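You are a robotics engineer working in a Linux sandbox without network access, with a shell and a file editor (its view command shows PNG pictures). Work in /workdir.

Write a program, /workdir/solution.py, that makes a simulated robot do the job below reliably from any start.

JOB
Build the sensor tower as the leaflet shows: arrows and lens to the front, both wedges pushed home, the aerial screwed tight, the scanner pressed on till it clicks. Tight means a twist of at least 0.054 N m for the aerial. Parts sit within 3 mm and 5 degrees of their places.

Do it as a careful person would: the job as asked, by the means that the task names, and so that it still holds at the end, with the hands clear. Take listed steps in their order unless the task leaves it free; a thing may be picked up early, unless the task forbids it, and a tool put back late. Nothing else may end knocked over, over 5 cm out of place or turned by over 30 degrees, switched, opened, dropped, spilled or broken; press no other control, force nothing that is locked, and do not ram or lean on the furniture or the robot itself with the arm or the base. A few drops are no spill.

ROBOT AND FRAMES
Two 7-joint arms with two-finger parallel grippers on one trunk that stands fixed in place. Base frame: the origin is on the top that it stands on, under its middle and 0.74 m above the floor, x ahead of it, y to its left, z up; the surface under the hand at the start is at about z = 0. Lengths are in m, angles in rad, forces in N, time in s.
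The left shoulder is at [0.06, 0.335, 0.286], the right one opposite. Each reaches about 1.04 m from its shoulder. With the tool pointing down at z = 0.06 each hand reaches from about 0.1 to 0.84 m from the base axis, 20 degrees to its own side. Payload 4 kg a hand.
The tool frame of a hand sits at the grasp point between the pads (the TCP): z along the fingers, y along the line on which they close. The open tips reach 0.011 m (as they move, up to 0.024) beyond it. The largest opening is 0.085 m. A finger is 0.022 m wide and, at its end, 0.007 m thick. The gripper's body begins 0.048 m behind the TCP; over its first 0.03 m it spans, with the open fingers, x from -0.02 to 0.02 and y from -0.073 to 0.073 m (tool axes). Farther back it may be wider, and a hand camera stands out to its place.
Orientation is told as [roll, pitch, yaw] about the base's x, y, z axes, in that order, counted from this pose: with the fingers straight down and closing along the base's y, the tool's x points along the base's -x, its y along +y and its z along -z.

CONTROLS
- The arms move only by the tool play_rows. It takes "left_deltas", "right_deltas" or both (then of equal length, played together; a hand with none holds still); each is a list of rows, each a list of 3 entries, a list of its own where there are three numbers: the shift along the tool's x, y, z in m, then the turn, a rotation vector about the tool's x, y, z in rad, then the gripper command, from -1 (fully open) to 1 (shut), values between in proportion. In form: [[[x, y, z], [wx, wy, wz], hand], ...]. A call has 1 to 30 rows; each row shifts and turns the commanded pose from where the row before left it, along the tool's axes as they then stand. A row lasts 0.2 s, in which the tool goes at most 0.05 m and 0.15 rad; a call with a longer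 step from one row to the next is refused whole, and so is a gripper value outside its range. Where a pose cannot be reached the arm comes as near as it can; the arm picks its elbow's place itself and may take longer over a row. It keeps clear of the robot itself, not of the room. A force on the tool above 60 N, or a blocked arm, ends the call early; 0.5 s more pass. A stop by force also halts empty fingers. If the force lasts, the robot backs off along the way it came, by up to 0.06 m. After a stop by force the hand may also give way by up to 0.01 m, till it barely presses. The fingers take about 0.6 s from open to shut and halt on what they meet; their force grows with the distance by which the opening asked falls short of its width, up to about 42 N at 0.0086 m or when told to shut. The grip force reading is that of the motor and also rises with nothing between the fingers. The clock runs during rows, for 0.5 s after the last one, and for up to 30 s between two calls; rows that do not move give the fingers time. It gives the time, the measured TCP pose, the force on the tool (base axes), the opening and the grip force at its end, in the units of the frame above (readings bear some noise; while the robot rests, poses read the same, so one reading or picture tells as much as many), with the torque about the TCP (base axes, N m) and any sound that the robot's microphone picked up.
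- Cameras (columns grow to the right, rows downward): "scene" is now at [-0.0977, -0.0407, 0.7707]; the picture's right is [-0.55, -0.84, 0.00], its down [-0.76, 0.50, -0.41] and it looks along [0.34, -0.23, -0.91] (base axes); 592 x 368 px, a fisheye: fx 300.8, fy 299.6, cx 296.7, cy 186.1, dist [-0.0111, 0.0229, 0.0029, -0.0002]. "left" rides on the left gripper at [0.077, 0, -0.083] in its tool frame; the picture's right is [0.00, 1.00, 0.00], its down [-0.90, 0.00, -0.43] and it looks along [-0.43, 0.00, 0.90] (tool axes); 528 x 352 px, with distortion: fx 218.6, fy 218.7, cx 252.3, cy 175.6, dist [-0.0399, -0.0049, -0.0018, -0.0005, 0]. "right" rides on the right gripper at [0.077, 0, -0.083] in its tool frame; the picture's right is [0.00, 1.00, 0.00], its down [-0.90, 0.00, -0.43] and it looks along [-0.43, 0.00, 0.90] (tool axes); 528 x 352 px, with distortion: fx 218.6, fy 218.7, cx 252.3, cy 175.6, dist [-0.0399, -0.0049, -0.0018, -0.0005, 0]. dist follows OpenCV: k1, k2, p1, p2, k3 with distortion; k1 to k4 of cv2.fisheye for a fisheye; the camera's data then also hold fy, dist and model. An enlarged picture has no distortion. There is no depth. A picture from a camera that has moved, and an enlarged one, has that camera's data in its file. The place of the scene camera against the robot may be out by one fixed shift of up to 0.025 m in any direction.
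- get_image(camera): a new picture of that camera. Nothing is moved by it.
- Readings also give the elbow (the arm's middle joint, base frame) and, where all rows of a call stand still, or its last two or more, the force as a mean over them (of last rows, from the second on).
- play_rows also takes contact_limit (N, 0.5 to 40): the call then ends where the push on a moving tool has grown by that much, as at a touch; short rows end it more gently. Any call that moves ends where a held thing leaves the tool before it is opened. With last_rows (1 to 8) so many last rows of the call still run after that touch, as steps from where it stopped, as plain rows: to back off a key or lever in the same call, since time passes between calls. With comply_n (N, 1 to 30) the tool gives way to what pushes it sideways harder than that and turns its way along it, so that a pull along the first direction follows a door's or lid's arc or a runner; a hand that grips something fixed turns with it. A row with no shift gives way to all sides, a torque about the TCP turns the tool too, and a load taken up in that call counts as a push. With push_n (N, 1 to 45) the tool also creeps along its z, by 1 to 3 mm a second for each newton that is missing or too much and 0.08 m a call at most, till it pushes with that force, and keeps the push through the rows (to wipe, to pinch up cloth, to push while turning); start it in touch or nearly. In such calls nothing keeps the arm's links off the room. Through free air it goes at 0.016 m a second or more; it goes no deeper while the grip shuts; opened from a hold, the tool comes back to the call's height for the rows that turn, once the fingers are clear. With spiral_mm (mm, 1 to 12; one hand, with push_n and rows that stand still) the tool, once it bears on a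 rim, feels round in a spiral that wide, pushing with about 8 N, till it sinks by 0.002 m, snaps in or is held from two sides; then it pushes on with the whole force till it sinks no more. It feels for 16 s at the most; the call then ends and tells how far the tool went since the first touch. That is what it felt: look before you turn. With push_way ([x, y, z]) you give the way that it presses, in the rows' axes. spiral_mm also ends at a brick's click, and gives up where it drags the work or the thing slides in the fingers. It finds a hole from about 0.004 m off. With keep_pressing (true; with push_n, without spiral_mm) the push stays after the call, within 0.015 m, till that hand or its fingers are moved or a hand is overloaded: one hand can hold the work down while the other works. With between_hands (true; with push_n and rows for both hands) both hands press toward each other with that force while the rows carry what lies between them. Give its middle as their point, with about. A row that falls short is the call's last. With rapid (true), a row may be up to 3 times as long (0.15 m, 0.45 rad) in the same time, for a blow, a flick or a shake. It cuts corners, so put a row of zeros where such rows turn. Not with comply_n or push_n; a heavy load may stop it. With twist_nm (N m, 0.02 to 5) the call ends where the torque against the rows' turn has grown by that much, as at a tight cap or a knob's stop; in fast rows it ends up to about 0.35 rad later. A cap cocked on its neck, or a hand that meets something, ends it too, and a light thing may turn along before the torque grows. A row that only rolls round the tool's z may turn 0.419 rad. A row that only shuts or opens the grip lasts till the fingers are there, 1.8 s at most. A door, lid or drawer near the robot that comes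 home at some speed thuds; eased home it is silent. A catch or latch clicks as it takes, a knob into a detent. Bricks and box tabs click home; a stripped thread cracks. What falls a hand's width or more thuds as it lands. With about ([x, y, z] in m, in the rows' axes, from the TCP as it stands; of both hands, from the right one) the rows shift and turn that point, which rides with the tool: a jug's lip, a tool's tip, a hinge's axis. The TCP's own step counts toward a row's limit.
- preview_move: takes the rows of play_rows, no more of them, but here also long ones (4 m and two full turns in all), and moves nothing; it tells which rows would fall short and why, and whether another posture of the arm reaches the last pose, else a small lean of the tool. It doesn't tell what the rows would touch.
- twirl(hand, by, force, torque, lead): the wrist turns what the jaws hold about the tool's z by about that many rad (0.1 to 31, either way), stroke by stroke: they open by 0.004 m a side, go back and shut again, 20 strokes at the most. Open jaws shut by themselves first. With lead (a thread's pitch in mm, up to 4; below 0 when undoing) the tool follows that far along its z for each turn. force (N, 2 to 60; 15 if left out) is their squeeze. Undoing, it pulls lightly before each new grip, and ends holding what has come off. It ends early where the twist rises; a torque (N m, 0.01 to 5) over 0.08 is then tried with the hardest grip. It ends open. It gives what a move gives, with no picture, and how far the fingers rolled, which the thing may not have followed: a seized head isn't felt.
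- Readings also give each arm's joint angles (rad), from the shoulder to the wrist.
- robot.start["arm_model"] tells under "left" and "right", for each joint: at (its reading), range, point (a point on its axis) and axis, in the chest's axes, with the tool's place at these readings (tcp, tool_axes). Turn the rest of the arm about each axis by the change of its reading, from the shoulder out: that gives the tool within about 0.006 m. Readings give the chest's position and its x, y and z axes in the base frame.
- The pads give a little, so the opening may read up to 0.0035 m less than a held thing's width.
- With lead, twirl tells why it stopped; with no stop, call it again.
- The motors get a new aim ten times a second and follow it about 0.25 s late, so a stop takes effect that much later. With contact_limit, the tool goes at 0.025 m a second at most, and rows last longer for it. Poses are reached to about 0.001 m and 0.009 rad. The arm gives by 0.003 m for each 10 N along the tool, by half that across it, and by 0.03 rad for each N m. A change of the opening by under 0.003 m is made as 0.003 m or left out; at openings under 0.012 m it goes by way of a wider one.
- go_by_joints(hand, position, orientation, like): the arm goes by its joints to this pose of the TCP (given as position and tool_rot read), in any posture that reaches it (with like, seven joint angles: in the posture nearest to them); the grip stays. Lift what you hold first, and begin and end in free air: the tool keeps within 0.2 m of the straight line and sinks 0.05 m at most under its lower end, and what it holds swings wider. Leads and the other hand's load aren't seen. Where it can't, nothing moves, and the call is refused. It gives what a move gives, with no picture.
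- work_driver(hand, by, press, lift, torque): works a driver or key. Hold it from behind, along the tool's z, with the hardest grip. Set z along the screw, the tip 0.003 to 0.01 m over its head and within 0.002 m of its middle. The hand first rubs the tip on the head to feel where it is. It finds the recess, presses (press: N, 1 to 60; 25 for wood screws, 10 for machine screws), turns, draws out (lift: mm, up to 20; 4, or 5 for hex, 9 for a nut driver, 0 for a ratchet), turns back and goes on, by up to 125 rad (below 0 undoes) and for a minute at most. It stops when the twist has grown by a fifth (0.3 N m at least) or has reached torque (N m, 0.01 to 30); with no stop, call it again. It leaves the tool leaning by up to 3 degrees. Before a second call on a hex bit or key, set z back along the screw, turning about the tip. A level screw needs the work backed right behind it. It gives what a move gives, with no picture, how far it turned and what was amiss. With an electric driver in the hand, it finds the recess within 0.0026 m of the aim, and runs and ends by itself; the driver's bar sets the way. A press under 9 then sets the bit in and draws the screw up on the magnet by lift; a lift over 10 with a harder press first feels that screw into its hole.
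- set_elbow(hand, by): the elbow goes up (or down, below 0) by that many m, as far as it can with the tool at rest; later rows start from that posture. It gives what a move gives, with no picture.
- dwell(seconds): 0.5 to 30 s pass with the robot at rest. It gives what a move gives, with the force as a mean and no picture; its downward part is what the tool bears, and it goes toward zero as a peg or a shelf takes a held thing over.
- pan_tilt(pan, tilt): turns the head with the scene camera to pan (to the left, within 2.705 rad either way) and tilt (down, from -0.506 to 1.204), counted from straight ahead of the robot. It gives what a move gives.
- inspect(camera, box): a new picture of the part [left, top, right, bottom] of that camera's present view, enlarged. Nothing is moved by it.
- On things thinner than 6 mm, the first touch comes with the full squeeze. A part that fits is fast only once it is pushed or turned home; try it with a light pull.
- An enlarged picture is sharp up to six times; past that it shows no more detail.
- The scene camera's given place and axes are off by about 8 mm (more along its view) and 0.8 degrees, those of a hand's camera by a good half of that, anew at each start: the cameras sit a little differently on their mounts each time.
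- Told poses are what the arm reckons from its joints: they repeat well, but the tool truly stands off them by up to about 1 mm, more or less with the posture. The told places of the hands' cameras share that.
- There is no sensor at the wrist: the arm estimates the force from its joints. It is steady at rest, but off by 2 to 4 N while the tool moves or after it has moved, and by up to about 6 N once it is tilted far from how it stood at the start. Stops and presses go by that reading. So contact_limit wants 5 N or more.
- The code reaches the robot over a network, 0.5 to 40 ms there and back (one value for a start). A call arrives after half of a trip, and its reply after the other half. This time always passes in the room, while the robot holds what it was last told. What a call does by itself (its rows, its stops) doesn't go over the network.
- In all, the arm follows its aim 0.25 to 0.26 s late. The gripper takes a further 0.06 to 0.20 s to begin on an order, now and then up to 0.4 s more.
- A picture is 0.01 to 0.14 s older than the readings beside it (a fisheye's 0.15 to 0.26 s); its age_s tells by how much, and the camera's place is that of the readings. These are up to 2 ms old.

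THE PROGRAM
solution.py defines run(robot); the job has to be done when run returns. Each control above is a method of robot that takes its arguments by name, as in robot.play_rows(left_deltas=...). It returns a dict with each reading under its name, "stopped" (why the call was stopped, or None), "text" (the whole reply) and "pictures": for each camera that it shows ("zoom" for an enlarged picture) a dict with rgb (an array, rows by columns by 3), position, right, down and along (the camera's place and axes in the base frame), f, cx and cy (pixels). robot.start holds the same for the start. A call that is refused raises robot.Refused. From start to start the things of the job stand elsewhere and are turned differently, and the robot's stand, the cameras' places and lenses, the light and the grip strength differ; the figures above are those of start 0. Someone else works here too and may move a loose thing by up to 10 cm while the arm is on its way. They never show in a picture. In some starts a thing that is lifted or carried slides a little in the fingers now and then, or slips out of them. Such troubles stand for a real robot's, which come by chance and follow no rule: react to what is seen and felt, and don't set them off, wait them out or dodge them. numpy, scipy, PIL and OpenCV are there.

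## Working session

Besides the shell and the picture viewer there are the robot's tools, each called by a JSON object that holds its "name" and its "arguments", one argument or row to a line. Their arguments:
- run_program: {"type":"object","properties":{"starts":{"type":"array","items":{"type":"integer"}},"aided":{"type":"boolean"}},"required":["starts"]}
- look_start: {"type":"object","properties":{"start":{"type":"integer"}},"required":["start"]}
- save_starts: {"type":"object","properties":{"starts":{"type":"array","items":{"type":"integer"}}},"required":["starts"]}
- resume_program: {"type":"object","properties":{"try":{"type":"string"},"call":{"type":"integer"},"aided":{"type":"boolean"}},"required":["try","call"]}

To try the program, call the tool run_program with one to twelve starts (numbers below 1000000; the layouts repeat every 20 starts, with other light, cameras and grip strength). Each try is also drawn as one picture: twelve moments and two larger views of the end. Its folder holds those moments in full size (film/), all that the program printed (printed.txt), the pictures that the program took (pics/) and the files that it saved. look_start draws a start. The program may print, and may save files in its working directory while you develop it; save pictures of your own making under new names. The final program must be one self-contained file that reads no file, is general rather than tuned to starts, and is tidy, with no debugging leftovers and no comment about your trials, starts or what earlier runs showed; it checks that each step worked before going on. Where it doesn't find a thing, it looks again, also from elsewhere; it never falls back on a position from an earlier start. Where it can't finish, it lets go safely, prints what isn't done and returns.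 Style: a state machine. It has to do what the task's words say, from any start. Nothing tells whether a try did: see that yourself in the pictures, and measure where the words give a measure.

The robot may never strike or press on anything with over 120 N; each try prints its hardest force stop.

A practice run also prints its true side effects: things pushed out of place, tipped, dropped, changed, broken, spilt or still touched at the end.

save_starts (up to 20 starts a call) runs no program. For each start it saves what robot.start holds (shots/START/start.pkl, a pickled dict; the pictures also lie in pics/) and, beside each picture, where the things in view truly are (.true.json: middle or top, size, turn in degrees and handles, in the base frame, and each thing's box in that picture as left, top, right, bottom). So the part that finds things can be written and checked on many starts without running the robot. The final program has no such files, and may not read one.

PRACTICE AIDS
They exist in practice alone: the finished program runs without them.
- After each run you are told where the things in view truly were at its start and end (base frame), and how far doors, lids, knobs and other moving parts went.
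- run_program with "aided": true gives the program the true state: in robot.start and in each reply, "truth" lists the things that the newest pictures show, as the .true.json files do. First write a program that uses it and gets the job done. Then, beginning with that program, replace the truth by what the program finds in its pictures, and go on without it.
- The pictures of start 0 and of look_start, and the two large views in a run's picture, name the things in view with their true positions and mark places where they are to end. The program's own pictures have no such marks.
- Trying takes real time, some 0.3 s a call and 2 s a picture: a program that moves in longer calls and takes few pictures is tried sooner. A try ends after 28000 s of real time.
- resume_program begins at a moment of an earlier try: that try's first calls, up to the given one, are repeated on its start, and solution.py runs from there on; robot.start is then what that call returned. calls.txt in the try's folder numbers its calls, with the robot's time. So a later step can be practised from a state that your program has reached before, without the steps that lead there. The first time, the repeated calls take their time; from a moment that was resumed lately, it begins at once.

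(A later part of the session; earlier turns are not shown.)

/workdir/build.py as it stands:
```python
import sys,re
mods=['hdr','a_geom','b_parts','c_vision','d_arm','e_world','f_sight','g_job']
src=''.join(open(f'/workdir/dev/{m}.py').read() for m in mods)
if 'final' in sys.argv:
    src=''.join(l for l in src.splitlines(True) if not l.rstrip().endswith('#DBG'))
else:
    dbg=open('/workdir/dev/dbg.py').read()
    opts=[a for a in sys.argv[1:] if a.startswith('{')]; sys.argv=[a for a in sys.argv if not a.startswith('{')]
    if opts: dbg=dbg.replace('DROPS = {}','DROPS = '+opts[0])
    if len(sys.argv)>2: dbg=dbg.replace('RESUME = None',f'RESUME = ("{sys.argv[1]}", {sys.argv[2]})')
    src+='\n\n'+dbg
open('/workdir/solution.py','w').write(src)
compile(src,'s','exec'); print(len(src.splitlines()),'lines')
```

```bash
cd /workdir && diff -r bak/dev_1935 dev --exclude=__pycache__ | head -500
```

```text
diff -r '--exclude=__pycache__' bak/dev_1935/b_parts.py dev/b_parts.py
154c154
<         [((0, 0, 11), width, axis) for width, axis in zip((44, 30, 22), "xyz")], [5.1]),
---
>         [((0, 0, 11), width, axis) for width, axis in zip((44, 30, 22), "xyz")], [5.1], sides=[*SIDES, -UP]),
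167c167,168
<         [((0, -3, 14.3), 39.6, "x"), ((0, 0, 11.5), 36, "y"), ((0, 2, 14.3), 28.6, "z")], [30], sides=SIDES[1:]),
---
>         [((0, -3, 14.3), 39.6, "x"), ((0, 0, 11.5), 36, "y"), ((0, 2, 14.3), 28.6, "z")], [30],
>         sides=[*SIDES[1:], -UP]),
175c176,177
<         AERIAL, from_above((0, 0, 32), 11.6, 7, [0], [0]), [((0, 0, 19), 11.6, "y")],
---
>         AERIAL, from_above((0, 0, 32), 11.6, 7, [0], [0]),
>         [((0, 0, z), width, "y") for z, width in ((19, 11.6), (40, 10.5), (58, 7.8), (76, 7.1))],
diff -r '--exclude=__pycache__' bak/dev_1935/dbg.py dev/dbg.py
102c102
<     return dict(calls=_CALLS[0], world={k: getattr(w, k) for k in ('table', 'leaflet', 'holder', 'base', 'home')},
---
>     return dict(calls=_CALLS[0], world={k: getattr(w, k) for k in ('table', 'leaflet', 'holder', 'base')},
113d112
<     if job.world.home is None: job.world.home = job.world.base
diff -r '--exclude=__pycache__' bak/dev_1935/e_world.py dev/e_world.py
11a12
> NUDGE = 0.035  # how far the tower is pushed at a time
16c17
< Push = collections.namedtuple("Push", "arm start end by")  # with the shut fingers; by: the shift of what is pushed
---
> Push = collections.namedtuple("Push", "arm start end shape by")  # the shut fingers shift a shape by so much
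93d93
<         self.home = None  # where the base stood at first
225c225
<         tools = [(grip, T) for grip, T in tools if not steep(T)]
---
>         tools = [(grip, T) for grip, T in tools if not steep(T) and self.hand_room([T], [grip.width], part) > 0]
326c326
<         path = cheapest(edges, revise, 600)
---
>         path = cheapest(edges, revise, 5000)
367c367
<                         return Push(arm, stop, end, by)
---
>                         return Push(arm, stop, end, shape, by)
380,381c380,384
<     def make_room(self, part):
<         """A Push on the roof, or else on the base, that moves the tower so that a part can be gripped, or None."""
---
>     def make_room(self, part, pushes):
>         """The first of so many Pushes on the roof, or else the base, that free a part from the tower, or None."""
>         def grippable(world):
>             return not world.hemmed_in(part, world.holds(part, part.kind.all_grips, None))
> 
383,385c386,387
<             return (apart(world.base, self.home)[0] < 0.045
<                     and clearance(bare(apply(world.base, BASE.wire)), self.around()) > 0
<                     and not world.hemmed_in(part, world.holds(part, part.kind.all_grips, None)))
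---
>             return (clearance(bare(apply(world.base, BASE.wire)), self.around()) > 0
>                     and (grippable(world) or pushes > 1 and world.shove(part)))
386a389,390
>         if grippable(self):
>             return None
389,391c393,395
<         slides = [(way @ towards, 0.035 * way) for way in np.array(SIDES) @ levelled(self.base)[:3, :3].T
<                   if helps(self.shifted(0.035 * way))]
<         return self.push(shape, self.base @ spot, 8 * slides,
---
>         slides = [(way @ towards, NUDGE * way) for way in np.array(SIDES) @ levelled(self.base)[:3, :3].T
>                   if helps(self.shifted(pushes * NUDGE * way))]
>         return self.push(shape, self.base @ spot, 16 * slides,
diff -r '--exclude=__pycache__' bak/dev_1935/f_sight.py dev/f_sight.py
226c226
<         enough = slid.support + (0.25 if part.shape is WEDGE else 0.13)
---
>         enough = slid.support + (0.25 if part.shape in (WEDGE, WALL) else 0.13)
diff -r '--exclude=__pycache__' bak/dev_1935/g_job.py dev/g_job.py
176d175
<         world.home = world.base
233c232
<         """Frees a part that can't be gripped where it lies: pushes the tower a little aside, or else the part."""
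---
>         """Frees a part that can't be gripped where it lies: pushes it, or the tower, a little aside."""
235,236c234
<         aside = world.make_room(part)
<         push = aside or world.shove(part)
---
>         push = world.make_room(part, 1) or world.shove(part) or world.make_room(part, 2) or world.make_room(part, 3)
239c237
<         arm, start, end, by = push
---
>         arm, start, end, shape, by = push
244c242
<         self.ease((end, 0.003), (end @ shift(z=-HOVER), 0.005), limit=15 if aside else TOUCH)
---
>         self.ease((end, 0.003), (end @ shift(z=-HOVER), 0.005), limit=TOUCH if shape is part.shape else 15)
246c244,246
<         if aside:
---
>         if shape is part.shape:
>             part.lose(shift(*by) @ part.T)
>         else:
249,250d248
<         else:
<             part.lose(shift(*by) @ part.T)
```

```bash
cd /workdir && cp -r dev bak/dev_2335 && python build.py "{'aerial':1.0,'seed':11}" && sed -n 100,200p dev/b_parts.py
```

```text
2416 lines
    return tool[2, 2] > -math.cos(62 * DEG)


ROUND = range(0, 360, 15)
SIDES = [(0, 1, 0), (0, -1, 0), (1, 0, 0), (-1, 0, 0)]


class Kind:
    """What is the same for all parts of one kind.

    grips: those it can be built in with; clamps: the places, widths and axes of further ones, to turn it over;
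    entries: the distances (mm) from its seat at which it meets what takes it; way: its way in;
    stop: the distance (mm) from its seat at which it is still to be made fast;
    turns: the yaws at which it looks the same; sides: those that may be up when it is laid down."""

    def __init__(self, shape, grips, clamps, entries, way=(0, 0, -1), stop=0, turns=(0,), sides=SIDES):
        self.shape, self.grips, self.clamps, self.stop = shape, grips, clamps, stop * MM
        self.entries, self.way = np.array(entries) * MM, np.array(way, float)
        self.turns, self.round = [turn(z=yaw * DEG) for yaw in turns], len(turns) > 2
        self.rests = [resting(shape, up) for up in [UP, *sides]]
        self.lies = self.rests + [resting(shape, up) for up in [*SIDES, -UP]]

    def deepest(self, at, width, axes):
        """The deepest grip with these axes that keeps the hand off the part and the table, if it has enough hold."""
        hand = np.vstack([HAND_BALLS, bare(fingers(round(width) + 6).wire)])
        for depth in range(10, -14, -1):
            grip = Grip(at, width, depth, axes, 0.3)
            if (all(steep(T @ grip.T) or apply(T @ grip.T, fingers(round(width)).wire)[:, 2].min() > 1.5 * MM
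                    for T in self.lies)
                    and self.shape.distance(apply(grip.T, hand[:, :3]), hand[:, 3]).min() > 1.5 * MM):
                pad = MM * np.mgrid[-10:11:2, 0:1, -35:0:2].reshape(3, -1).T + (0, 0, protrusion(grip.width))
                gaps = [self.shape.distance(apply(grip.T, pad + (0, y, 0)), np.zeros(len(pad)))
                        for y in (-grip.width / 2, grip.width / 2)]
                area = 4 * np.sum(np.max(gaps, axis=0) < 0.8 * MM)
                grip.cost += 50 / (area + 1)
                return grip if area > 45 and np.min(gaps) > -0.5 * MM else None
        return None

    def all_grips(self):
        """The grips to build it in with, and those on its clamps from every side."""
        onto = {"x": turn(z=90 * DEG), "y": HERE, "z": turn(x=90 * DEG)}
        found = []
        for (at, width, axis), lean, flip in itertools.product(self.clamps, ROUND, (0, 180)):
            axes = onto[axis] @ turn(y=lean * DEG) @ turn(z=flip * DEG) @ DOWN
            grips = filter(None, (self.deepest(at + aside * axes[:3, 0], width, axes) for aside in (0, 5, -5)))
            found += sorted(grips, key=lambda grip: grip.cost + 10 * np.linalg.norm(grip.touch - MM * np.array(at)))[:1]
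        return self.grips + found


PANEL_CLAMPS = [((x, 0, 53), 12.6, "y") for x in (-48, 48)] + [((x, 0, 35), 70, "z") for x in (-57, -25, 25, 57)]
KINDS = {
    "gyro": Kind(
        GYRO, from_above((0, 0, 16), 30, 6.5) + from_above((0, 0, 16), 44, 6.5, (90, 270)),
        [((0, 0, 11), width, axis) for width, axis in zip((44, 30, 22), "xyz")], [5.1], sides=[*SIDES, -UP]),
    "wall": Kind(
        WALL, from_above((0, 0, 107), 12.6, 14),
        [((0, 0, 93), 35.8, "x")] + [((x, 0, 47), 70, "z") for x in (-58, 58)]
        + [((x, 0, 30), 12.6, "y") for x in (-50, 50)], [12], turns=(0, 180)),
    "rear panel": Kind(
        REAR, from_above((0, 0, 60), 12.6, 18), PANEL_CLAMPS + [((0, 0, 35), 70, "z")], [70, 34.5], turns=(0, 180)),
    "front panel": Kind(
        FRONT, from_above((0, 0, 33), 12.6, 7.5, leans=[0])
        + from_above((22, 0, 58), 12.6, 11, cost=0.7) + from_above((-22, 0, 58), 12.6, 11, cost=0.7),
        PANEL_CLAMPS, [70, 34.5], turns=(0, 180)),
    "camera": Kind(
        CAMERA, from_above((0, 2.5, 25), 31, 4),
        [((0, -3, 14.3), 39.6, "x"), ((0, 0, 11.5), 36, "y"), ((0, 2, 14.3), 28.6, "z")], [30],
        sides=[*SIDES[1:], -UP]),
    "roof": Kind(
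        ROOF, from_above((0, 0, 19), 30.3, 5, ROUND, [0]), [((0, 0, 6.3), 76.1, "x")], [35], sides=SIDES[:2]),
    "wedge": Kind(
        WEDGE, from_above((16.5, 0, 16), 12.6, 9),
        [((10, 0, 11), 12.6, "y"), ((11, 0, 13), 26, "z"), ((11, 0, 22), 13.9, "x")],
        [22.1], way=(-1, 0, 0), stop=15, sides=SIDES[:2] + SIDES[3:]),
    "aerial": Kind(
        AERIAL, from_above((0, 0, 32), 11.6, 7, [0], [0]),
        [((0, 0, z), width, "y") for z, width in ((19, 11.6), (40, 10.5), (58, 7.8), (76, 7.1))],
        [8.6, 4], stop=4, turns=ROUND, sides=[(1, 0, 0.04)]),
    "scanner": Kind(
        SCANNER, from_above((0, 0, 37), 48.6, 8), [((0, 0, 15), 54, "y")],
        [11.5], stop=2, turns=ROUND, sides=[(1, 0, 0), (0, 0, -1)]),
}

PINCHES = from_above((4.7, 0, 17.5), 26.5, 5.5, (90, 270), (0, 15, -15))  # on a wedge's head and the tab before it

# The leaflet's steps in their order: name, kind, place on the base, what takes it, place on the holder.
WALLS = ["left wall", "right wall"]
STEPS = [
    ("gyro module", "gyro", shift(z=0.0166), ["base"], None),
    ("left wall", "wall", flat(-0.045, 0, 0.0046, 90 * DEG), ["base"], shift(-0.015, 0.075, 0.012)),
    ("right wall", "wall", flat(0.045, 0, 0.0046, 90 * DEG), ["base"], shift(-0.015, 0.025, 0.012)),
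    ("rear panel", "rear panel", shift(0, 0.045, 0.0166), WALLS, shift(-0.015, -0.025, 0.012)),
    ("front panel", "front panel", shift(0, -0.045, 0.0166), WALLS, shift(-0.015, -0.075, 0.012)),
    ("camera", "camera", shift(0, -0.0512, 0.0564), ["front panel"], None),
    ("roof", "roof", shift(z=0.0866), WALLS, None),
    ("left wedge", "wedge", flat(-0.0472, 0, 0.0992, 180 * DEG), ["left wall"], None),
    ("right wedge", "wedge", flat(0.0472, 0, 0.0992, 0), ["right wall"], None),
    ("aerial", "aerial", shift(0.056, 0.046, 0.1026), ["roof"], shift(0.077, 0.05, 0.012)),
    ("scanner", "scanner", shift(z=0.0992), ["roof"], None),
]
```

```bash
cd /workdir && cat dev/hdr.py dev/g_job.py
```

```text
"""Builds the sensor tower from its kit.

The parts are modelled as prisms and found by fitting their colours and edges to the pictures. Job, at the end of the
file, is the state machine. Each of the leaflet's steps goes through

    choose, approach, grasp, lift, carry, lower, sink (or slide_in), screw_on or press_on, release, pinch, verify,

as far as these apply to the part. A state whose check fails raises Trouble, and that leads to recover: a part that is
still held is withdrawn and tried again; one that isn't is searched for, if need be shoved free or set down to be
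gripped anew, and then taken again.
"""
import collections
import copy
import functools
import heapq
import itertools
import math

import cv2
import numpy as np
from scipy import ndimage
from scipy.optimize import least_squares
from scipy.sparse.csgraph import dijkstra
from scipy.spatial.transform import Rotation




# ---------------------------------------------------------------- the job

TOUCH = 7  # the push, in N, that counts as a touch
SEATED = 0.0015  # how near to its seat a part has to come before it is let go
TWIST, PITCH = 0.08, 1.0  # the aerial's torque in N m, and its thread in mm
STRIDE = 0.8  # the most that a joint turns in one call
PATIENCE = 12  # how many mishaps are borne with one part; putting it down counts as half of one


class Job:
    """The state machine: each state is a method that returns the next state, or None at the end."""

    def __init__(self, robot):
        self.link = Link(robot)
        self.arms = [Arm(self.link, name) for name in ("left", "right")]
        self.world = World(self.arms)
        self.sight = Sight(self.link, self.world)
        self.arm = None  # the arm that isn't parked
        self.part = self.plan = self.tool = self.goal = None
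        self.hold = None  # the pose of the part in the tool frame while it is held
        self.mishaps = collections.Counter()
        self.unsure = []  # the built-in parts that are to be looked over

    def run(self):
        state = self.begin
        state = resumed(self) or state  #DBG
        while state:
            trace_state(self, state)  #DBG
            try:
                state = state()
            except Exception as trouble:
                print(f"{state.__name__}: {trouble}")
                note("!!", trouble); trace_trouble(self, trouble)  #DBG
                self.mishaps[self.part] += 1
                if state in (self.give_up, self.park):
                    state = self.report
                else:
                    state = self.recover if self.mishaps[self.part] <= PATIENCE else self.give_up

    # ---- moves that the states share

    def swing(self, arm, q, splits=3):
        """Goes to a posture in short strides, since a long one strays from the straight line of the joints."""
        if np.abs(q - arm.q).max() < STRIDE:
            try:
                if not arm.swing(q):
                    raise Trouble(f"the arm was stopped: {self.link.reply['stopped']}")
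                return
            except self.link.robot.Refused:
                if not splits:
                    raise
                splits -= 1
        self.swing(arm, (arm.q + q) / 2, splits)
        self.swing(arm, q, splits)

    def travel(self, q):
        load = [] if self.hold is None else [(self.part.shape, self.hold)]
        path = None if q is None else self.world.route(self.arm, q, self.arm.gap, load and self.part, load)
        if path is None:
            raise Trouble("there is no free way")
        for posture in path:
            self.swing(self.arm, posture)

    def use(self, arm):
        """Parks the arm in use unless it is this one."""
        if self.arm and self.arm is not arm:
            self.travel(self.arm.PARKED)
        self.arm = arm

    def ease(self, *legs, limit=TOUCH):
        if not self.arm.glide(*legs, contact_limit=limit):
            raise Trouble(f"the hand was stopped: {self.link.reply['stopped']}")

    def holding(self):
        return abs(self.arm.gap - self.plan.grip.width + MM) < 0.003 and self.arm.grip == 1

    def check_hold(self):
        if not self.holding():
            raise Trouble(f"the {self.part.name} isn't in the fingers")

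    def let_go(self, width):
        """Opens the fingers from this width and draws the hand back."""
        self.arm.set_gap(width + DROP_SPARE)
        self.hold = None
        self.ease((self.arm.aim @ shift(z=-HOVER), 0.005), limit=12)

    def look_round(self, centre, half):
        """Pictures of the space round this place from three sides, by the hand that gets round it best."""
        world, views = self.world, []
        rounds = [(arm, world.vantages(arm, centre, min(0.35, 0.2 + half), 3)) for arm in self.arms]
        arm, postures = max(rounds, key=lambda pair: np.ptp([q[6] for q in pair[1]] or [0]) + (pair[0] is self.arm))
        for q in postures:
            self.use(arm)
            self.travel(q)
            if not views:
                self.sight.view_tower(arm)
            views.append(arm.look(square(*centre[:2], half, centre[2], centre[2])))
        return views

    def measure(self):
        """Looks at the held part and the tower together, and renews the goal."""
        arm, part, world = self.arm, self.part, self.world
        self.check_hold()
        seen = self.sight.held(arm, part, self.hold, self.plan.grip)
        if seen is None:
            raise Trouble(f"the {part.name} isn't seen in the hand")
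        self.hold = seen
        base = self.sight.mates(arm, part, self.hold)
        if base is None:
            raise Trouble("the tower isn't where it was")
        self.goal = world.seat(part, self.goal.turn, base)

    def way(self):
        return self.goal.T[:3, :3] @ self.part.kind.way

    def short(self):
        """How far the held part still is from its seat."""
        return (self.goal.T - self.arm.T @ self.hold)[:3, 3] @ self.way()

    def lined_up(self, short):
        """The tool's pose with the held part this far before its seat."""
        return shift(*-short * self.way()) @ self.goal.T @ inv(self.hold)

    def advance(self, limit):
        """Moves the part on towards its seat till it touches, slowly where it may meet something."""
        start, short = self.arm.aim, self.short()
        marks = [(mark + margin, step) for mark in [*self.part.kind.entries, 0.0]
                 for margin, step in ((0.005, 0.004), (-0.003, 0.001))]
        legs = []
        for left, step in marks:
            if left < min([short] + [gone for gone, _ in legs]):
                legs.append((left, step))
        self.arm.glide(*((shift(*self.way() * (short - left)) @ start, step) for left, step in legs),
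                       contact_limit=limit)
        note("   advanced", round(self.short() / MM, 1), O6(self.goal.T, self.arm.T @ self.hold))  #DBG
        self.check_hold()

    def press(self, rows, force, **options):
        self.arm.stand(rows, push_n=force, push_way=(self.way() @ self.arm.T[:3, :3]).tolist(), **options)
        note("   pressed", round(self.short() / MM, 1), O6(self.goal.T, self.arm.T @ self.hold))  #DBG
        self.check_hold()

    # ---- getting to know the workplace

    def begin(self):
        self.use(None)
        for arm in self.arms:
            self.swing(arm, arm.PARKED)
        self.world.base = None
        self.sight.face_table()
        self.sight.room()
        self.sight.survey()
        return self.calibrate

    def calibrate(self):
        """Looks at the base from several sides with each hand, to learn how the cameras sit."""
        world = self.world
        for arm in self.arms:
            self.use(arm)
            seen = []
            for q in world.vantages(arm, world.base[:3, 3], 0.3, 3):
                self.travel(q)
                view = arm.look(corners_of([(BASE, world.base)], 0.03))
                start = self.sight.roughly(view, (0.004, 0.02, 0.02)).T
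                found = fit([view], world.tower(), start, [0.005] * 3 + [0.02] * 3, 0.004, [(COLUMN, HERE)])
                note("   calibrate", round(found.support, 2), P6(found.T))  #DBG
                if found.support > 0.7:
                    seen.append((view, found))
                    world.base = levelled(found.T)
            if len(seen) < 2:
                raise Trouble("the base isn't seen from the hand")
            self.sight.calibrate_hand(arm, seen)
        self.use(None)
        self.sight.calibrate_head()
        self.sight.room()
        return self.survey

    def survey(self):
        """Looks over the table from the head, with both arms out of the way."""
        self.use(None)
        self.sight.loose_parts(self.sight.survey())
        return self.choose

    def search(self):
        """Follows the next lead to a missing part with a hand's camera. The last leads are all over the table."""
        world, part = self.world, self.part
        if not part.leads:
            part.leads = [(np.array([x, y, 0.02]), 0.15)
                          for y in (-0.14, 0.14, -0.42, 0.42) for x in (0.25, 0.05, 0.48)]
            self.mishaps[part] += PATIENCE // 3
            if self.mishaps[part] > PATIENCE:
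                raise Trouble(f"the {part.name} isn't in sight")
        centre, reach = part.leads.pop(0)
        views = self.look_round(centre, max(0.06, reach + part.shape.radius))
        score, T = self.sight.hunt(views, part, centre, reach) if len(views) > 1 else (0, None)
        if reach > CLOSE and score > LIKELY:
            part.leads.insert(0, (apply(T, part.shape.middle), CLOSE))
        if reach > CLOSE or score < PROVEN - 0.02 * self.mishaps[part]:
            return self.search
        if world.in_place(part, T, 0.0025) and not part.kind.stop:
            part.spot, part.done = part.seat @ world.entry(part, T)[0].turn, True
        else:
            part.T = T
        part.leads, part.berth = [], None
        return self.choose

    # ---- fetching a part

    def choose(self):
        """Takes the leaflet's next step and plans it."""
        world = self.world
        part = next((part for part in world.parts if not part.done), None)
        if part is None:
            return self.inspect if self.unsure else self.park
        self.part, self.plan = part, None
        if self.mishaps[part] > PATIENCE:
            return self.give_up
        if part.T is None:
            return self.search
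        if self.unsure:
            return self.inspect
        self.plan = (world.direct(part, world.holds(part, part.kind.grips, self.arm))
                     or world.staged(part, world.holds(part, part.kind.all_grips, self.arm)))
        if self.plan is None:
            return self.shove
        self.goal = self.plan.goal
        return self.approach

    def shove(self):
        """Frees a part that can't be gripped where it lies: pushes it, or the tower, a little aside."""
        world, part = self.world, self.part
        push = world.make_room(part, 1) or world.shove(part) or world.make_room(part, 2) or world.make_room(part, 3)
        if push is None:
            raise Trouble(f"there is no way to take the {part.name}")
        arm, start, end, shape, by = push
        self.use(arm)
        arm.set_gap(0)
        self.travel(world.posture(arm, start.T @ shift(z=-HOVER), start.swivel))
        self.ease((start.T, 0.004))
        self.ease((end, 0.003), (end @ shift(z=-HOVER), 0.005), limit=TOUCH if shape is part.shape else 15)
        self.mishaps[part] += 1
        if shape is part.shape:
            part.lose(shift(*by) @ part.T)
        else:
            world.base = shift(*by) @ world.base
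            self.sight.view_tower(arm)
        return self.survey

    def approach(self):
        """Brings the open hand over the part and measures it from there."""
        arm, grip, pick = self.plan[:3]
        part, planned = self.part, self.part.T
        self.use(arm)
        arm.set_gap(self.world.opening(part, pick.T, grip.width)[0])
        self.travel(self.world.posture(arm, pick.T @ shift(z=-HOVER), pick.swivel))
        if not self.sight.loose(arm, part, True):
            raise Trouble(f"the {part.name} isn't where it was")
        distance, angle = apart(planned, part.T)
        self.tool = part.T @ inv(planned) @ pick.T
        gap, room = self.world.opening(part, self.tool, grip.width)
        if distance > 0.015 or angle > 15 * DEG or room < 0 or gap < arm.gap - 0.005:
            self.mishaps[part] += 0.5
            return self.choose
        return self.grasp

    def grasp(self):
        arm, part, nominal = self.arm, self.part, inv(self.tool) @ self.part.T
        arm.glide((self.tool @ shift(z=-HOVER), 0.01))
        self.ease((self.tool @ shift(z=-0.03), 0.005), (self.tool, 0.003))
        if not self.sight.loose(arm, part, False):
            raise Trouble(f"the {part.name} isn't between the fingers")
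        arm.glide((part.T @ inv(nominal), 0.002))
        arm.set_gap(0)
        self.check_hold()
        x, _, z, _, pitch, _ = offset(arm.T, part.T @ inv(nominal))
        self.hold = pose((x, 0, z), (0, pitch, 0)) @ inv(self.plan.grip.T)
        part.T = part.berth = None
        goal, short = self.world.entry(part, arm.T @ self.hold)
        if short > part.kind.entries[0] + 0.003:
            return self.lift
        self.goal = goal
        self.measure()
        return self.slide_in if part.shape is WEDGE else self.sink

    def lift(self):
        self.ease((shift(z=LIFT) @ self.arm.aim, 0.004), limit=15)
        return self.carry

    def carry(self):
        self.check_hold()
        self.travel(self.world.posture(self.arm, self.goal.over @ inv(self.hold), self.plan.place.swivel))
        return self.set_down if self.goal.turn is None else self.lower

    def set_down(self):
        """Puts the part on the table, to be taken anew. A mark on it may show only now, so that is looked for."""
        arm, part = self.arm, self.part
        self.check_hold()
        self.mishaps[part] += 0.5
        seen = self.sight.held(arm, part, self.hold, self.plan.grip)
        tool = self.goal.T @ inv(self.hold if seen is None else seen)
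        arm.glide((shift(z=0.008) @ tool, 0.005), (shift(z=-0.003) @ tool, 0.001), contact_limit=TOUCH)
        part.T = self.goal.T
        self.let_go(self.plan.grip.width)
        if part.shape in MARKS:
            part.lose(part.T, CLOSE)
        return self.choose

    # ---- building it in

    def lower(self):
        """Brings the part from above the tower to just before where it goes in."""
        self.measure()
        self.arm.glide((self.goal.over @ inv(self.hold), 0.005))
        self.ease((self.goal.near @ inv(self.hold), 0.005))
        self.measure()
        self.arm.glide((self.goal.near @ inv(self.hold), 0.002))
        return self.slide_in if self.part.shape is WEDGE else self.sink

    def arrived(self):
        """Whether the held part has gone in as far as it goes by just sinking."""
        if self.short() > self.part.kind.stop + SEATED:
            self.measure()
        return self.short() < self.part.kind.stop + SEATED

    def sink(self):
        """Lowers the part onto its seat. Where it catches, it is pushed, felt into place, and tried a little aside."""
        steps = (lambda: self.advance(8), lambda: self.press(3, 10), lambda: self.press(5, 10, spiral_mm=3))
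        for x, y in ((0, 0), (1, 0), (-1, 0), (0, 1), (0, -1), (0, 0)):
            for step in steps if x == y else steps[:2]:
                step()
                if self.arrived():
                    return {AERIAL: self.screw_on, SCANNER: self.press_on}.get(self.part.shape, self.release)
            self.arm.glide((shift(x * MM, y * MM) @ self.lined_up(self.short() + 0.003), 0.002))
        raise Trouble(f"the {self.part.name} doesn't go in")

    def slide_in(self):
        """Starts a wedge through its tab. The light tower would slide along unfelt, so this goes by sight."""
        stop = self.part.kind.stop
        if self.short() > stop:
            self.arm.glide((shift(z=0.8 * MM) @ self.lined_up(stop), 0.002), contact_limit=10)
            self.measure()
        note("   slid", round(self.short() / MM, 1), O6(self.goal.T, self.arm.T @ self.hold))  #DBG
        if self.short() > stop + 0.003:
            raise Trouble(f"the {self.part.name} doesn't go in")
        return self.release

    def screw_on(self):
        """Twirls the aerial till it is tight at a fresh grip, too."""
        arm, part = self.arm, self.part
        self.hold, part.T = None, self.goal.T
        for _ in range(5):
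            reply = self.link.call("twirl", hand=arm.name, by=28.0, force=20, torque=TWIST, lead=PITCH)
            arm.aim, arm.grip = arm.T, 1 - 2 * arm.gap / FULL_GAP
            if arm.gap < self.plan.grip.width / 2:
                break
            if "twist" in str(reply["stopped"]) and reply["fingers rolled"] < 1.5:
                return self.release
        raise Trouble(f"the {part.name} doesn't get tight")

    def press_on(self):
        """Presses the scanner on its boss, harder and harder, till it clicks."""
        for force in (15, 20, 24, 28, 33, 38):
            if not self.link.clicked:
                self.press(6, force)
        if not self.link.clicked:
            raise Trouble(f"the {self.part.name} doesn't click")
        return self.release

    def release(self):
        part = self.part
        part.spot, part.T, part.berth = part.seat @ self.goal.turn, None, None
        if part.shape is WEDGE:
            part.spot = part.seat @ shift(x=max(0.0, self.short()))
        self.let_go(self.plan.grip.width)
        return self.pinch if part.shape is WEDGE else self.verify

    def pinch(self):
        """Squeezes a wedge's head against its tab: that pushes it home without pushing the tower."""
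        world, part = self.world, self.part
        gap = PINCHES[0].width + 2 * apart(part.seat, part.spot)[0] + 0.012
        picks = [(arm, grip, stop) for arm in self.arms
                 for grip, stop in world.picks(part, world.base @ part.seat, arm, PINCHES)
                 if world.hand_room(line(stop.T, stop.T @ shift(z=-HOVER)), [gap], part) > 0]
        if not picks:
            raise Trouble(f"there is no way to push the {part.name} home")
        arm, grip, stop = min(picks, key=lambda pick: 10 * lean_of(pick[2].T @ DOWN) + 3 * (pick[0] is not self.arm)
                              + np.abs(pick[2].q - pick[0].q).max())
        self.use(arm)
        arm.set_gap(gap)
        self.travel(world.posture(arm, stop.T @ shift(z=-0.05), stop.swivel))
        self.sight.view_tower(arm)
        tool = world.base @ part.seat @ grip.T
        arm.glide((tool @ shift(z=-0.05), 0.005))
        self.ease((tool, 0.003))
        arm.set_gap(0)
        if abs(arm.gap - grip.width) > 1.2 * MM:
            raise Trouble(f"the {part.name} isn't home")
        part.spot = part.seat
        self.let_go(grip.width + 0.004)
        return self.verify

    def verify(self):
        """Checks with the hand clear that the part sits in its place; in doubt, from several sides."""
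        part, sight = self.part, self.sight
        if not (sight.sits([sight.view_tower(self.arm)], part) or sight.sits(self.round_tower(), part)):
            raise Trouble(f"the {part.name} isn't in its place")
        part.done = True
        if all(each.done for each in self.world.parts):
            self.unsure = self.world.on_roof()
        return self.choose

    def round_tower(self):
        return self.look_round(apply(self.world.base, (0, 0, 0.1)), 0.1)

    # ---- mishaps and the end

    def recover(self):
        """Gets the hand clear after a mishap. A part that doesn't stay in the hand has to be found anew."""
        arm, part, world = self.arm, self.part, self.world
        if part is None:
            return self.begin
        if self.plan:
            part.doubts[self.plan.arm, self.plan.grip] += 1
        last = part.T if part.spot is None else world.base @ part.spot
        if self.hold is not None:
            last = arm.T @ self.hold
            if self.holding() and world.entry(part, last)[1] > part.kind.entries[0] - 0.003:
                return self.withdraw
        near = arm and (self.hold is not None or world.hand_room([arm.T], [arm.gap]) < 0.02)
        if last is not None:
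            part.lose(last)
            self.unsure = world.on_roof()
        if near:
            self.let_go(arm.gap if arm.grip == 1 else arm.gap - DROP_SPARE)
        return self.survey

    def withdraw(self):
        """Takes the held part away from the tower, finds that again and plans anew."""
        arm, part, world, grip = self.arm, self.part, self.world, self.plan.grip
        held = arm.aim @ self.hold
        if self.goal.turn is not None and apart(held, self.goal.T)[0] < 0.1:
            out = shift(*self.way() * min(0, self.short() - part.kind.entries[0] - 0.005)) @ arm.aim
            self.ease((out, 0.003), (shift(z=self.goal.over[2, 3] + 0.02 - (out @ self.hold)[2, 3]) @ out, 0.005),
                      limit=20)
        elif held[2, 3] < 0.15:
            self.ease((shift(z=0.04) @ arm.aim, 0.004), limit=20)
        if self.goal.turn is not None and self.sight.mates(arm, part, self.hold) is None:
            self.travel(arm.PARKED)
            self.sight.survey()
        holds = [Hold(arm, grip, Stop(arm.T, arm.q, 0.0, arm.q[None]), 0.0)]
        again = grip in part.kind.grips and part.doubts[arm, grip] % 2
        plan = again and world.direct(part, holds) or world.staged(part, holds)
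        if not plan:
            raise Trouble(f"there is no place for the {part.name}")
        self.plan, self.goal = plan, plan.goal
        return self.carry

    def inspect(self):
        """Looks over the parts on the roof, which a falling part or the hand may have knocked loose."""
        parts, self.unsure, self.plan = self.unsure, [], None
        views = self.round_tower()
        for self.part in parts:
            if not self.sight.sits(views, self.part):
                raise Trouble(f"the {self.part.name} isn't in its place")
        return self.choose

    def give_up(self):
        """Lowers what is held till it rests on something, lets go and parks the arm."""
        if self.hold is not None and self.holding():
            drop = corners_of([(self.part.shape, self.arm.T @ self.hold)])[:, 2].min() + 0.003
            self.arm.glide((shift(z=-drop) @ self.arm.aim, 0.003), contact_limit=TOUCH)
            self.let_go(self.plan.grip.width)
        self.hold = None
        return self.park

    def park(self):
        self.use(None)
        return self.report

    def report(self):
        left = [part.name for part in self.world.parts if not part.done]
        print("Not done: " + ", ".join(left) if left else "The tower is built.")


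def run(robot):
    Job(robot).run()
```

{"name": "run_program", "arguments": {
  "starts": [221,222,223,224,225,226,227,228],
  "aided": true
}}

```text
start 221: the program ran to its end; ended at 1865 s after 1072 calls; force stops 0; side effects: none; picture: runs/048_start221/film.png
truly, at the start (base frame, m): tower base middle [0.251, 0.092, 0.011], turned -102.0 degrees; gyro module middle [0.0, 0.116, 0.011], turned 135.0 degrees; tabbed side wall middle [0.269, 0.354, 0.07], turned -94.0 degrees; tabbed side wall middle [0.318, 0.351, 0.07], turned -94.0 degrees; notched front panel middle [0.169, 0.361, 0.047], turned -94.0 degrees; windowed rear panel middle [0.219, 0.358, 0.047], turned -94.0 degrees; camera middle [0.087, -0.083, 0.015], turned 111.0 degrees; roof plate middle [0.253, -0.117, 0.012], turned -91.0 degrees; wedge middle [0.217, -0.293, 0.013], turned -88.0 degrees; wedge middle [0.347, -0.202, 0.013], turned -80.0 degrees; laser scanner middle [0.082, 0.103, 0.024], turned -77.0 degrees; aerial middle [0.287, 0.261, 0.055], turned -94.0 degrees; leaflet middle [0.478, 0.017, 0.133], turned -92.0 degrees; panel holder middle [0.243, 0.341, 0.017], turned -94.0 degrees
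truly, at the end (base frame, m): tower base middle [0.252, 0.092, 0.011], turned -102.0 degrees; tabbed side wall middle [0.242, 0.048, 0.063], turned 168.0 degrees; tabbed side wall middle [0.262, 0.136, 0.063], turned 168.0 degrees; notched front panel middle [0.208, 0.102, 0.052], turned 77.0 degrees; windowed rear panel middle [0.296, 0.083, 0.052], turned -103.0 degrees; camera middle [0.203, 0.103, 0.071], turned -102.0 degrees; roof plate middle [0.252, 0.092, 0.099], turned -102.0 degrees; wedge middle [0.217, -0.293, 0.013], turned -88.0 degrees; wedge middle [0.266, 0.151, 0.112], turned 74.0 degrees; laser scanner middle [0.082, 0.103, 0.024], turned -77.0 degrees; aerial middle [0.287, 0.261, 0.055], turned -94.0 degrees
pinch: there is no way to push the left wedge home
pinch: there is no way to push the left wedge home
pinch: there is no way to push the left wedge home
pinch: there is no way to push the left wedge home
pinch: there is no way to push the left wedge home
pinch: there is no way to push the left wedge home
pinch: there is no way to push the left wedge home
pinch: there is no way to push the left wedge home
pinch: there is no way to push the left wedge home
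pinch: there is no way to push the left wedge home
pinch: there is no way to push the left wedge home
pinch: there is no way to push the left wedge home
pinch: there is no way to push the left wedge home
Not done: left wedge, right wedge, aerial, scanner
calls 1072 cpu 241

start 222: the program ran to its end; ended at 1773 s after 1045 calls; force stops 0; side effects: none; picture: runs/048_start222/film.png
truly, at the start (base frame, m): tower base middle [0.31, -0.067, 0.011], turned -86.0 degrees; gyro module middle [0.097, -0.195, 0.011], turned -145.0 degrees; tabbed side wall middle [0.367, 0.205, 0.07], turned -93.0 degrees; tabbed side wall middle [0.417, 0.202, 0.07], turned -93.0 degrees; notched front panel middle [0.267, 0.209, 0.047], turned -93.0 degrees; windowed rear panel middle [0.317, 0.207, 0.047], turned -93.0 degrees; camera middle [0.179, -0.134, 0.015], turned -66.0 degrees; roof plate middle [0.35, -0.278, 0.012], turned -95.0 degrees; wedge middle [0.219, -0.282, 0.013], turned -124.0 degrees; wedge middle [0.333, -0.449, 0.013], turned -100.0 degrees; laser scanner middle [0.106, 0.017, 0.024], turned -103.0 degrees; aerial middle [0.387, 0.112, 0.055], turned -93.0 degrees; leaflet middle [0.572, -0.132, 0.133], turned -88.0 degrees; panel holder middle [0.341, 0.191, 0.017], turned -93.0 degrees
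truly, at the end (base frame, m): tower base middle [0.307, -0.068, 0.011], turned -87.0 degrees; tabbed side wall middle [0.31, -0.113, 0.063], turned -176.0 degrees; tabbed side wall middle [0.304, -0.023, 0.063], turned -176.0 degrees; notched front panel middle [0.261, -0.07, 0.052], turned -86.0 degrees; camera middle [0.256, -0.071, 0.071], turned -86.0 degrees; roof plate middle [0.307, -0.068, 0.099], turned -86.0 degrees; wedge middle [0.302, -0.008, 0.112], turned 95.0 degrees; wedge middle [0.333, -0.449, 0.013], turned -100.0 degrees; laser scanner middle [0.106, 0.017, 0.024], turned -103.0 degrees; aerial middle [0.387, 0.112, 0.055], turned -93.0 degrees
pinch: there is no way to push the left wedge home
pinch: there is no way to push the left wedge home
pinch: there is no way to push the left wedge home
pinch: there is no way to push the left wedge home
pinch: there is no way to push the left wedge home
pinch: there is no way to push the left wedge home
pinch: there is no way to push the left wedge home
pinch: there is no way to push the left wedge home
pinch: there is no way to push the left wedge home
pinch: there is no way to push the left wedge home
pinch: there is no way to push the left wedge home
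pinch: there is no way to push the left wedge home
pinch: there is no way to push the left wedge home
Not done: left wedge, right wedge, aerial, scanner
calls 1045 cpu 216

start 223: the program ran to its end; ended at 1889 s after 1122 calls; force stops 0; side effects: none; picture: runs/048_start223/film.png
truly, at the start (base frame, m): tower base middle [0.276, 0.034, 0.011], turned -94.0 degrees; gyro module middle [0.081, 0.046, 0.011], turned 120.0 degrees; tabbed side wall middle [0.379, 0.325, 0.07], turned -87.0 degrees; tabbed side wall middle [0.429, 0.327, 0.07], turned -87.0 degrees; notched front panel middle [0.28, 0.32, 0.047], turned -87.0 degrees; windowed rear panel middle [0.33, 0.322, 0.047], turned -87.0 degrees; camera middle [0.079, -0.098, 0.015], turned 135.0 degrees; roof plate middle [0.371, -0.173, 0.012], turned -99.0 degrees; wedge middle [0.322, -0.317, 0.013], turned -118.0 degrees; wedge middle [0.261, -0.246, 0.013], turned -95.0 degrees; laser scanner middle [0.191, 0.2, 0.024], turned -101.0 degrees; aerial middle [0.409, 0.234, 0.055], turned -87.0 degrees; leaflet middle [0.572, -0.026, 0.133], turned -92.0 degrees; panel holder middle [0.355, 0.309, 0.017], turned -87.0 degrees
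truly, at the end (base frame, m): tower base middle [0.273, 0.027, 0.011], turned -94.0 degrees; tabbed side wall middle [0.269, -0.018, 0.063], turned 176.0 degrees; tabbed side wall middle [0.276, 0.072, 0.063], turned 176.0 degrees; notched front panel middle [0.228, 0.029, 0.052], turned -94.0 degrees; windowed rear panel middle [0.318, 0.024, 0.052], turned -94.0 degrees; camera middle [0.221, 0.029, 0.071], turned -94.0 degrees; roof plate middle [0.272, 0.027, 0.099], turned -95.0 degrees; wedge middle [0.277, 0.087, 0.112], turned 83.0 degrees; wedge middle [0.261, -0.246, 0.013], turned -95.0 degrees; laser scanner middle [0.191, 0.2, 0.024], turned -101.0 degrees; aerial middle [0.409, 0.234, 0.055], turned -87.0 degrees
grasp: the camera isn't between the fingers
pinch: there is no way to push the left wedge home
pinch: there is no way to push the left wedge home
pinch: there is no way to push the left wedge home
pinch: there is no way to push the left wedge home
pinch: there is no way to push the left wedge home
pinch: there is no way to push the left wedge home
pinch: there is no way to push the left wedge home
pinch: there is no way to push the left wedge home
pinch: there is no way to push the left wedge home
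pinch: there is no way to push the left wedge home
pinch: there is no way to push the left wedge home
pinch: there is no way to push the left wedge home
pinch: there is no way to push the left wedge home
Not done: left wedge, right wedge, aerial, scanner
calls 1122 cpu 239

start 224: the program ran to its end; ended at 1980 s after 1159 calls; force stops 0; side effects: none; picture: runs/048_start224/film.png
truly, at the start (base frame, m): tower base middle [0.29, -0.009, 0.011], turned -89.0 degrees; gyro module middle [0.131, -0.133, 0.011], turned -97.0 degrees; tabbed side wall middle [0.382, 0.219, 0.07], turned -93.0 degrees; tabbed side wall middle [0.432, 0.216, 0.07], turned -93.0 degrees; notched front panel middle [0.282, 0.223, 0.047], turned -93.0 degrees; windowed rear panel middle [0.332, 0.221, 0.047], turned -93.0 degrees; camera middle [0.056, -0.113, 0.015], turned 13.0 degrees; roof plate middle [0.356, -0.217, 0.012], turned -80.0 degrees; wedge middle [0.267, -0.348, 0.013], turned -79.0 degrees; wedge middle [0.248, -0.235, 0.013], turned -100.0 degrees; laser scanner middle [0.106, 0.004, 0.024], turned -85.0 degrees; aerial middle [0.403, 0.126, 0.055], turned -93.0 degrees; leaflet middle [0.584, -0.005, 0.133], turned -90.0 degrees; panel holder middle [0.357, 0.205, 0.017], turned -93.0 degrees
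truly, at the end (base frame, m): tower base middle [0.29, -0.01, 0.011], turned -89.0 degrees; gyro module middle [0.291, -0.009, 0.028], turned -89.0 degrees; tabbed side wall middle [0.291, -0.054, 0.063], turned -179.0 degrees; tabbed side wall middle [0.289, 0.036, 0.063], turned -179.0 degrees; notched front panel middle [0.245, -0.01, 0.052], turned -89.0 degrees; windowed rear panel middle [0.336, -0.008, 0.052], turned -89.0 degrees; camera middle [0.24, -0.011, 0.071], turned -89.0 degrees; roof plate middle [0.29, -0.009, 0.099], turned -88.0 degrees; wedge middle [0.267, -0.348, 0.013], turned -79.0 degrees; wedge middle [0.288, 0.051, 0.112], turned 93.0 degrees; laser scanner middle [0.106, 0.004, 0.024], turned -85.0 degrees; aerial middle [0.403, 0.126, 0.055], turned -93.0 degrees
lift: the hand was stopped: stopped in row 9 (left hand): the held thing left the tool; the commanded pose is now the measured one
approach: the roof isn't where it was
pinch: there is no way to push the left wedge home
pinch: there is no way to push the left wedge home
pinch: there is no way to push the left wedge home
pinch: there is no way to push the left wedge home
pinch: there is no way to push the left wedge home
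pinch: there is no way to push the left wedge home
pinch: there is no way to push the left wedge home
pinch: there is no way to push the left wedge home
pinch: there is no way to push the left wedge home
pinch: there is no way to push the left wedge home
pinch: there is no way to push the left wedge home
pinch: there is no way to push the left wedge home
pinch: there is no way to push the left wedge home
Not done: left wedge, right wedge, aerial, scanner
calls 1159 cpu 251

start 225: the program ran to its end; ended at 1757 s after 1037 calls; force stops 0; side effects: none; picture: runs/048_start225/film.png
truly, at the start (base frame, m): tower base middle [0.368, 0.085, 0.011], turned -80.0 degrees; gyro module middle [0.178, -0.062, 0.011], turned 19.0 degrees; tabbed side wall middle [0.308, 0.393, 0.07], turned -83.0 degrees; tabbed side wall middle [0.357, 0.399, 0.07], turned -83.0 degrees; notched front panel middle [0.208, 0.38, 0.047], turned -83.0 degrees; windowed rear panel middle [0.258, 0.387, 0.047], turned -83.0 degrees; camera middle [0.169, 0.043, 0.015], turned -140.0 degrees; roof plate middle [0.371, -0.127, 0.012], turned -84.0 degrees; wedge middle [0.238, -0.235, 0.013], turned -88.0 degrees; wedge middle [0.485, -0.197, 0.013], turned -65.0 degrees; laser scanner middle [0.2, 0.211, 0.024], turned -80.0 degrees; aerial middle [0.344, 0.305, 0.055], turned -83.0 degrees; leaflet middle [0.584, 0.095, 0.133], turned -90.0 degrees; panel holder middle [0.285, 0.375, 0.017], turned -83.0 degrees
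truly, at the end (base frame, m): tower base middle [0.368, 0.087, 0.011], turned -80.0 degrees; tabbed side wall middle [0.376, 0.043, 0.063], turned -170.0 degrees; tabbed side wall middle [0.359, 0.131, 0.063], turned -170.0 degrees; notched front panel middle [0.323, 0.08, 0.052], turned -79.0 degrees; windowed rear panel middle [0.412, 0.095, 0.052], turned -80.0 degrees; camera middle [0.318, 0.079, 0.071], turned -79.0 degrees; roof plate middle [0.367, 0.087, 0.099], turned -80.0 degrees; wedge middle [0.238, -0.235, 0.013], turned -88.0 degrees; wedge middle [0.357, 0.146, 0.112], turned 97.0 degrees; laser scanner middle [0.2, 0.211, 0.024], turned -80.0 degrees; aerial middle [0.344, 0.305, 0.055], turned -83.0 degrees
pinch: there is no way to push the left wedge home
pinch: there is no way to push the left wedge home
pinch: there is no way to push the left wedge home
pinch: there is no way to push the left wedge home
pinch: there is no way to push the left wedge home
pinch: there is no way to push the left wedge home
pinch: there is no way to push the left wedge home
pinch: there is no way to push the left wedge home
pinch: there is no way to push the left wedge home
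pinch: there is no way to push the left wedge home
pinch: there is no way to push the left wedge home
pinch: there is no way to push the left wedge home
pinch: there is no way to push the left wedge home
Not done: left wedge, right wedge, aerial, scanner
calls 1037 cpu 234

start 226: the program ran to its end; ended at 1756 s after 1028 calls; force stops 0; side effects: none; picture: runs/048_start226/film.png
truly, at the start (base frame, m): tower base middle [0.316, -0.083, 0.011], turned 178.0 degrees; gyro module middle [0.151, -0.241, 0.011], turned 132.0 degrees; tabbed side wall middle [0.345, 0.246, 0.07], turned -79.0 degrees; tabbed side wall middle [0.394, 0.255, 0.07], turned -79.0 degrees; notched front panel middle [0.247, 0.226, 0.047], turned -79.0 degrees; windowed rear panel middle [0.296, 0.236, 0.047], turned -79.0 degrees; camera middle [0.174, -0.08, 0.015], turned 80.0 degrees; roof plate middle [0.358, -0.274, 0.012], turned -97.0 degrees; wedge middle [0.247, -0.387, 0.013], turned -64.0 degrees; wedge middle [0.418, -0.43, 0.013], turned -93.0 degrees; laser scanner middle [0.153, 0.076, 0.024], turned -88.0 degrees; aerial middle [0.388, 0.16, 0.055], turned -79.0 degrees; leaflet middle [0.572, -0.048, 0.133], turned -89.0 degrees; panel holder middle [0.324, 0.226, 0.017], turned -79.0 degrees
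truly, at the end (base frame, m): tower base middle [0.314, -0.082, 0.011], turned 178.0 degrees; tabbed side wall middle [0.269, -0.08, 0.063], turned -92.0 degrees; tabbed side wall middle [0.359, -0.083, 0.063], turned -92.0 degrees; windowed rear panel middle [0.312, -0.126, 0.052], turned 178.0 degrees; roof plate middle [0.314, -0.082, 0.099], turned 178.0 degrees; wedge middle [0.375, -0.084, 0.112], turned -2.0 degrees; wedge middle [0.418, -0.43, 0.013], turned -93.0 degrees; laser scanner middle [0.153, 0.076, 0.024], turned -88.0 degrees; aerial middle [0.388, 0.16, 0.055], turned -79.0 degrees
pinch: there is no way to push the left wedge home
pinch: there is no way to push the left wedge home
pinch: there is no way to push the left wedge home
pinch: there is no way to push the left wedge home
pinch: there is no way to push the left wedge home
pinch: there is no way to push the left wedge home
pinch: there is no way to push the left wedge home
pinch: there is no way to push the left wedge home
pinch: there is no way to push the left wedge home
pinch: there is no way to push the left wedge home
pinch: there is no way to push the left wedge home
pinch: there is no way to push the left wedge home
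pinch: there is no way to push the left wedge home
Not done: left wedge, right wedge, aerial, scanner
calls 1028 cpu 216

start 227: the program ran to its end; ended at 1719 s after 1029 calls; force stops 0; side effects: none; picture: runs/048_start227/film.png
truly, at the start (base frame, m): tower base middle [0.269, -0.074, 0.011], turned -91.0 degrees; gyro module middle [0.418, -0.04, 0.011], turned -93.0 degrees; tabbed side wall middle [0.383, 0.23, 0.07], turned -90.0 degrees; tabbed side wall middle [0.433, 0.23, 0.07], turned -90.0 degrees; notched front panel middle [0.283, 0.231, 0.047], turned -90.0 degrees; windowed rear panel middle [0.333, 0.231, 0.047], turned -90.0 degrees; camera middle [0.101, -0.142, 0.015], turned 173.0 degrees; roof plate middle [0.34, -0.277, 0.012], turned -87.0 degrees; wedge middle [0.299, -0.42, 0.013], turned -105.0 degrees; wedge middle [0.482, -0.351, 0.013], turned -52.0 degrees; laser scanner middle [0.267, 0.071, 0.024], turned -100.0 degrees; aerial middle [0.408, 0.138, 0.055], turned -90.0 degrees; leaflet middle [0.584, -0.055, 0.133], turned -90.0 degrees; panel holder middle [0.358, 0.216, 0.017], turned -90.0 degrees
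truly, at the end (base frame, m): tower base middle [0.269, -0.074, 0.011], turned -91.0 degrees; gyro module middle [0.27, -0.073, 0.028], turned -91.0 degrees; tabbed side wall middle [0.269, -0.118, 0.063], turned 179.0 degrees; tabbed side wall middle [0.269, -0.028, 0.063], turned 179.0 degrees; notched front panel middle [0.225, -0.073, 0.052], turned -90.0 degrees; windowed rear panel middle [0.314, -0.074, 0.052], turned -90.0 degrees; camera middle [0.219, -0.072, 0.071], turned -90.0 degrees; roof plate middle [0.269, -0.073, 0.099], turned -90.0 degrees; wedge middle [0.299, -0.42, 0.013], turned -105.0 degrees; wedge middle [0.269, -0.012, 0.112], turned 92.0 degrees; laser scanner middle [0.267, 0.071, 0.024], turned -100.0 degrees; aerial middle [0.407, 0.138, 0.055], turned -90.0 degrees
pinch: there is no way to push the left wedge home
pinch: there is no way to push the left wedge home
pinch: there is no way to push the left wedge home
pinch: there is no way to push the left wedge home
pinch: there is no way to push the left wedge home
pinch: there is no way to push the left wedge home
pinch: there is no way to push the left wedge home
pinch: there is no way to push the left wedge home
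pinch: there is no way to push the left wedge home
pinch: there is no way to push the left wedge home
pinch: there is no way to push the left wedge home
pinch: there is no way to push the left wedge home
pinch: there is no way to push the left wedge home
Not done: left wedge, right wedge, aerial, scanner
calls 1029 cpu 219

start 228: the program ran to its end; ended at 1761 s after 1038 calls; force stops 0; side effects: none; picture: runs/048_start228/film.png
truly, at the start (base frame, m): tower base middle [0.339, 0.088, 0.011], turned -91.0 degrees; gyro module middle [0.069, -0.085, 0.011], turned -110.0 degrees; tabbed side wall middle [0.381, 0.31, 0.07], turned -89.0 degrees; tabbed side wall middle [0.431, 0.311, 0.07], turned -89.0 degrees; notched front panel middle [0.281, 0.31, 0.047], turned -89.0 degrees; windowed rear panel middle [0.331, 0.31, 0.047], turned -89.0 degrees; camera middle [0.239, -0.09, 0.015], turned -4.0 degrees; roof plate middle [0.391, -0.164, 0.012], turned -86.0 degrees; wedge middle [0.226, -0.289, 0.013], turned -114.0 degrees; wedge middle [0.408, -0.308, 0.013], turned -97.0 degrees; laser scanner middle [0.161, 0.111, 0.024], turned -90.0 degrees; aerial middle [0.406, 0.219, 0.055], turned -89.0 degrees; leaflet middle [0.582, 0.037, 0.133], turned -89.0 degrees; panel holder middle [0.356, 0.295, 0.017], turned -89.0 degrees
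truly, at the end (base frame, m): tower base middle [0.338, 0.089, 0.011], turned -91.0 degrees; tabbed side wall middle [0.337, 0.043, 0.063], turned 179.0 degrees; tabbed side wall middle [0.339, 0.133, 0.063], turned 179.0 degrees; notched front panel middle [0.293, 0.089, 0.052], turned -91.0 degrees; windowed rear panel middle [0.383, 0.087, 0.052], turned -92.0 degrees; camera middle [0.288, 0.089, 0.071], turned -92.0 degrees; roof plate middle [0.337, 0.088, 0.099], turned -92.0 degrees; wedge middle [0.226, -0.289, 0.013], turned -114.0 degrees; wedge middle [0.339, 0.148, 0.112], turned 90.0 degrees; laser scanner middle [0.161, 0.111, 0.024], turned -90.0 degrees; aerial middle [0.406, 0.219, 0.055], turned -89.0 degrees
pinch: there is no way to push the left wedge home
pinch: there is no way to push the left wedge home
pinch: there is no way to push the left wedge home
pinch: there is no way to push the left wedge home
pinch: there is no way to push the left wedge home
pinch: there is no way to push the left wedge home
pinch: there is no way to push the left wedge home
pinch: there is no way to push the left wedge home
pinch: there is no way to push the left wedge home
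pinch: there is no way to push the left wedge home
pinch: there is no way to push the left wedge home
pinch: there is no way to push the left wedge home
pinch: there is no way to push the left wedge home
Not done: left wedge, right wedge, aerial, scanner
calls 1038 cpu 228
```

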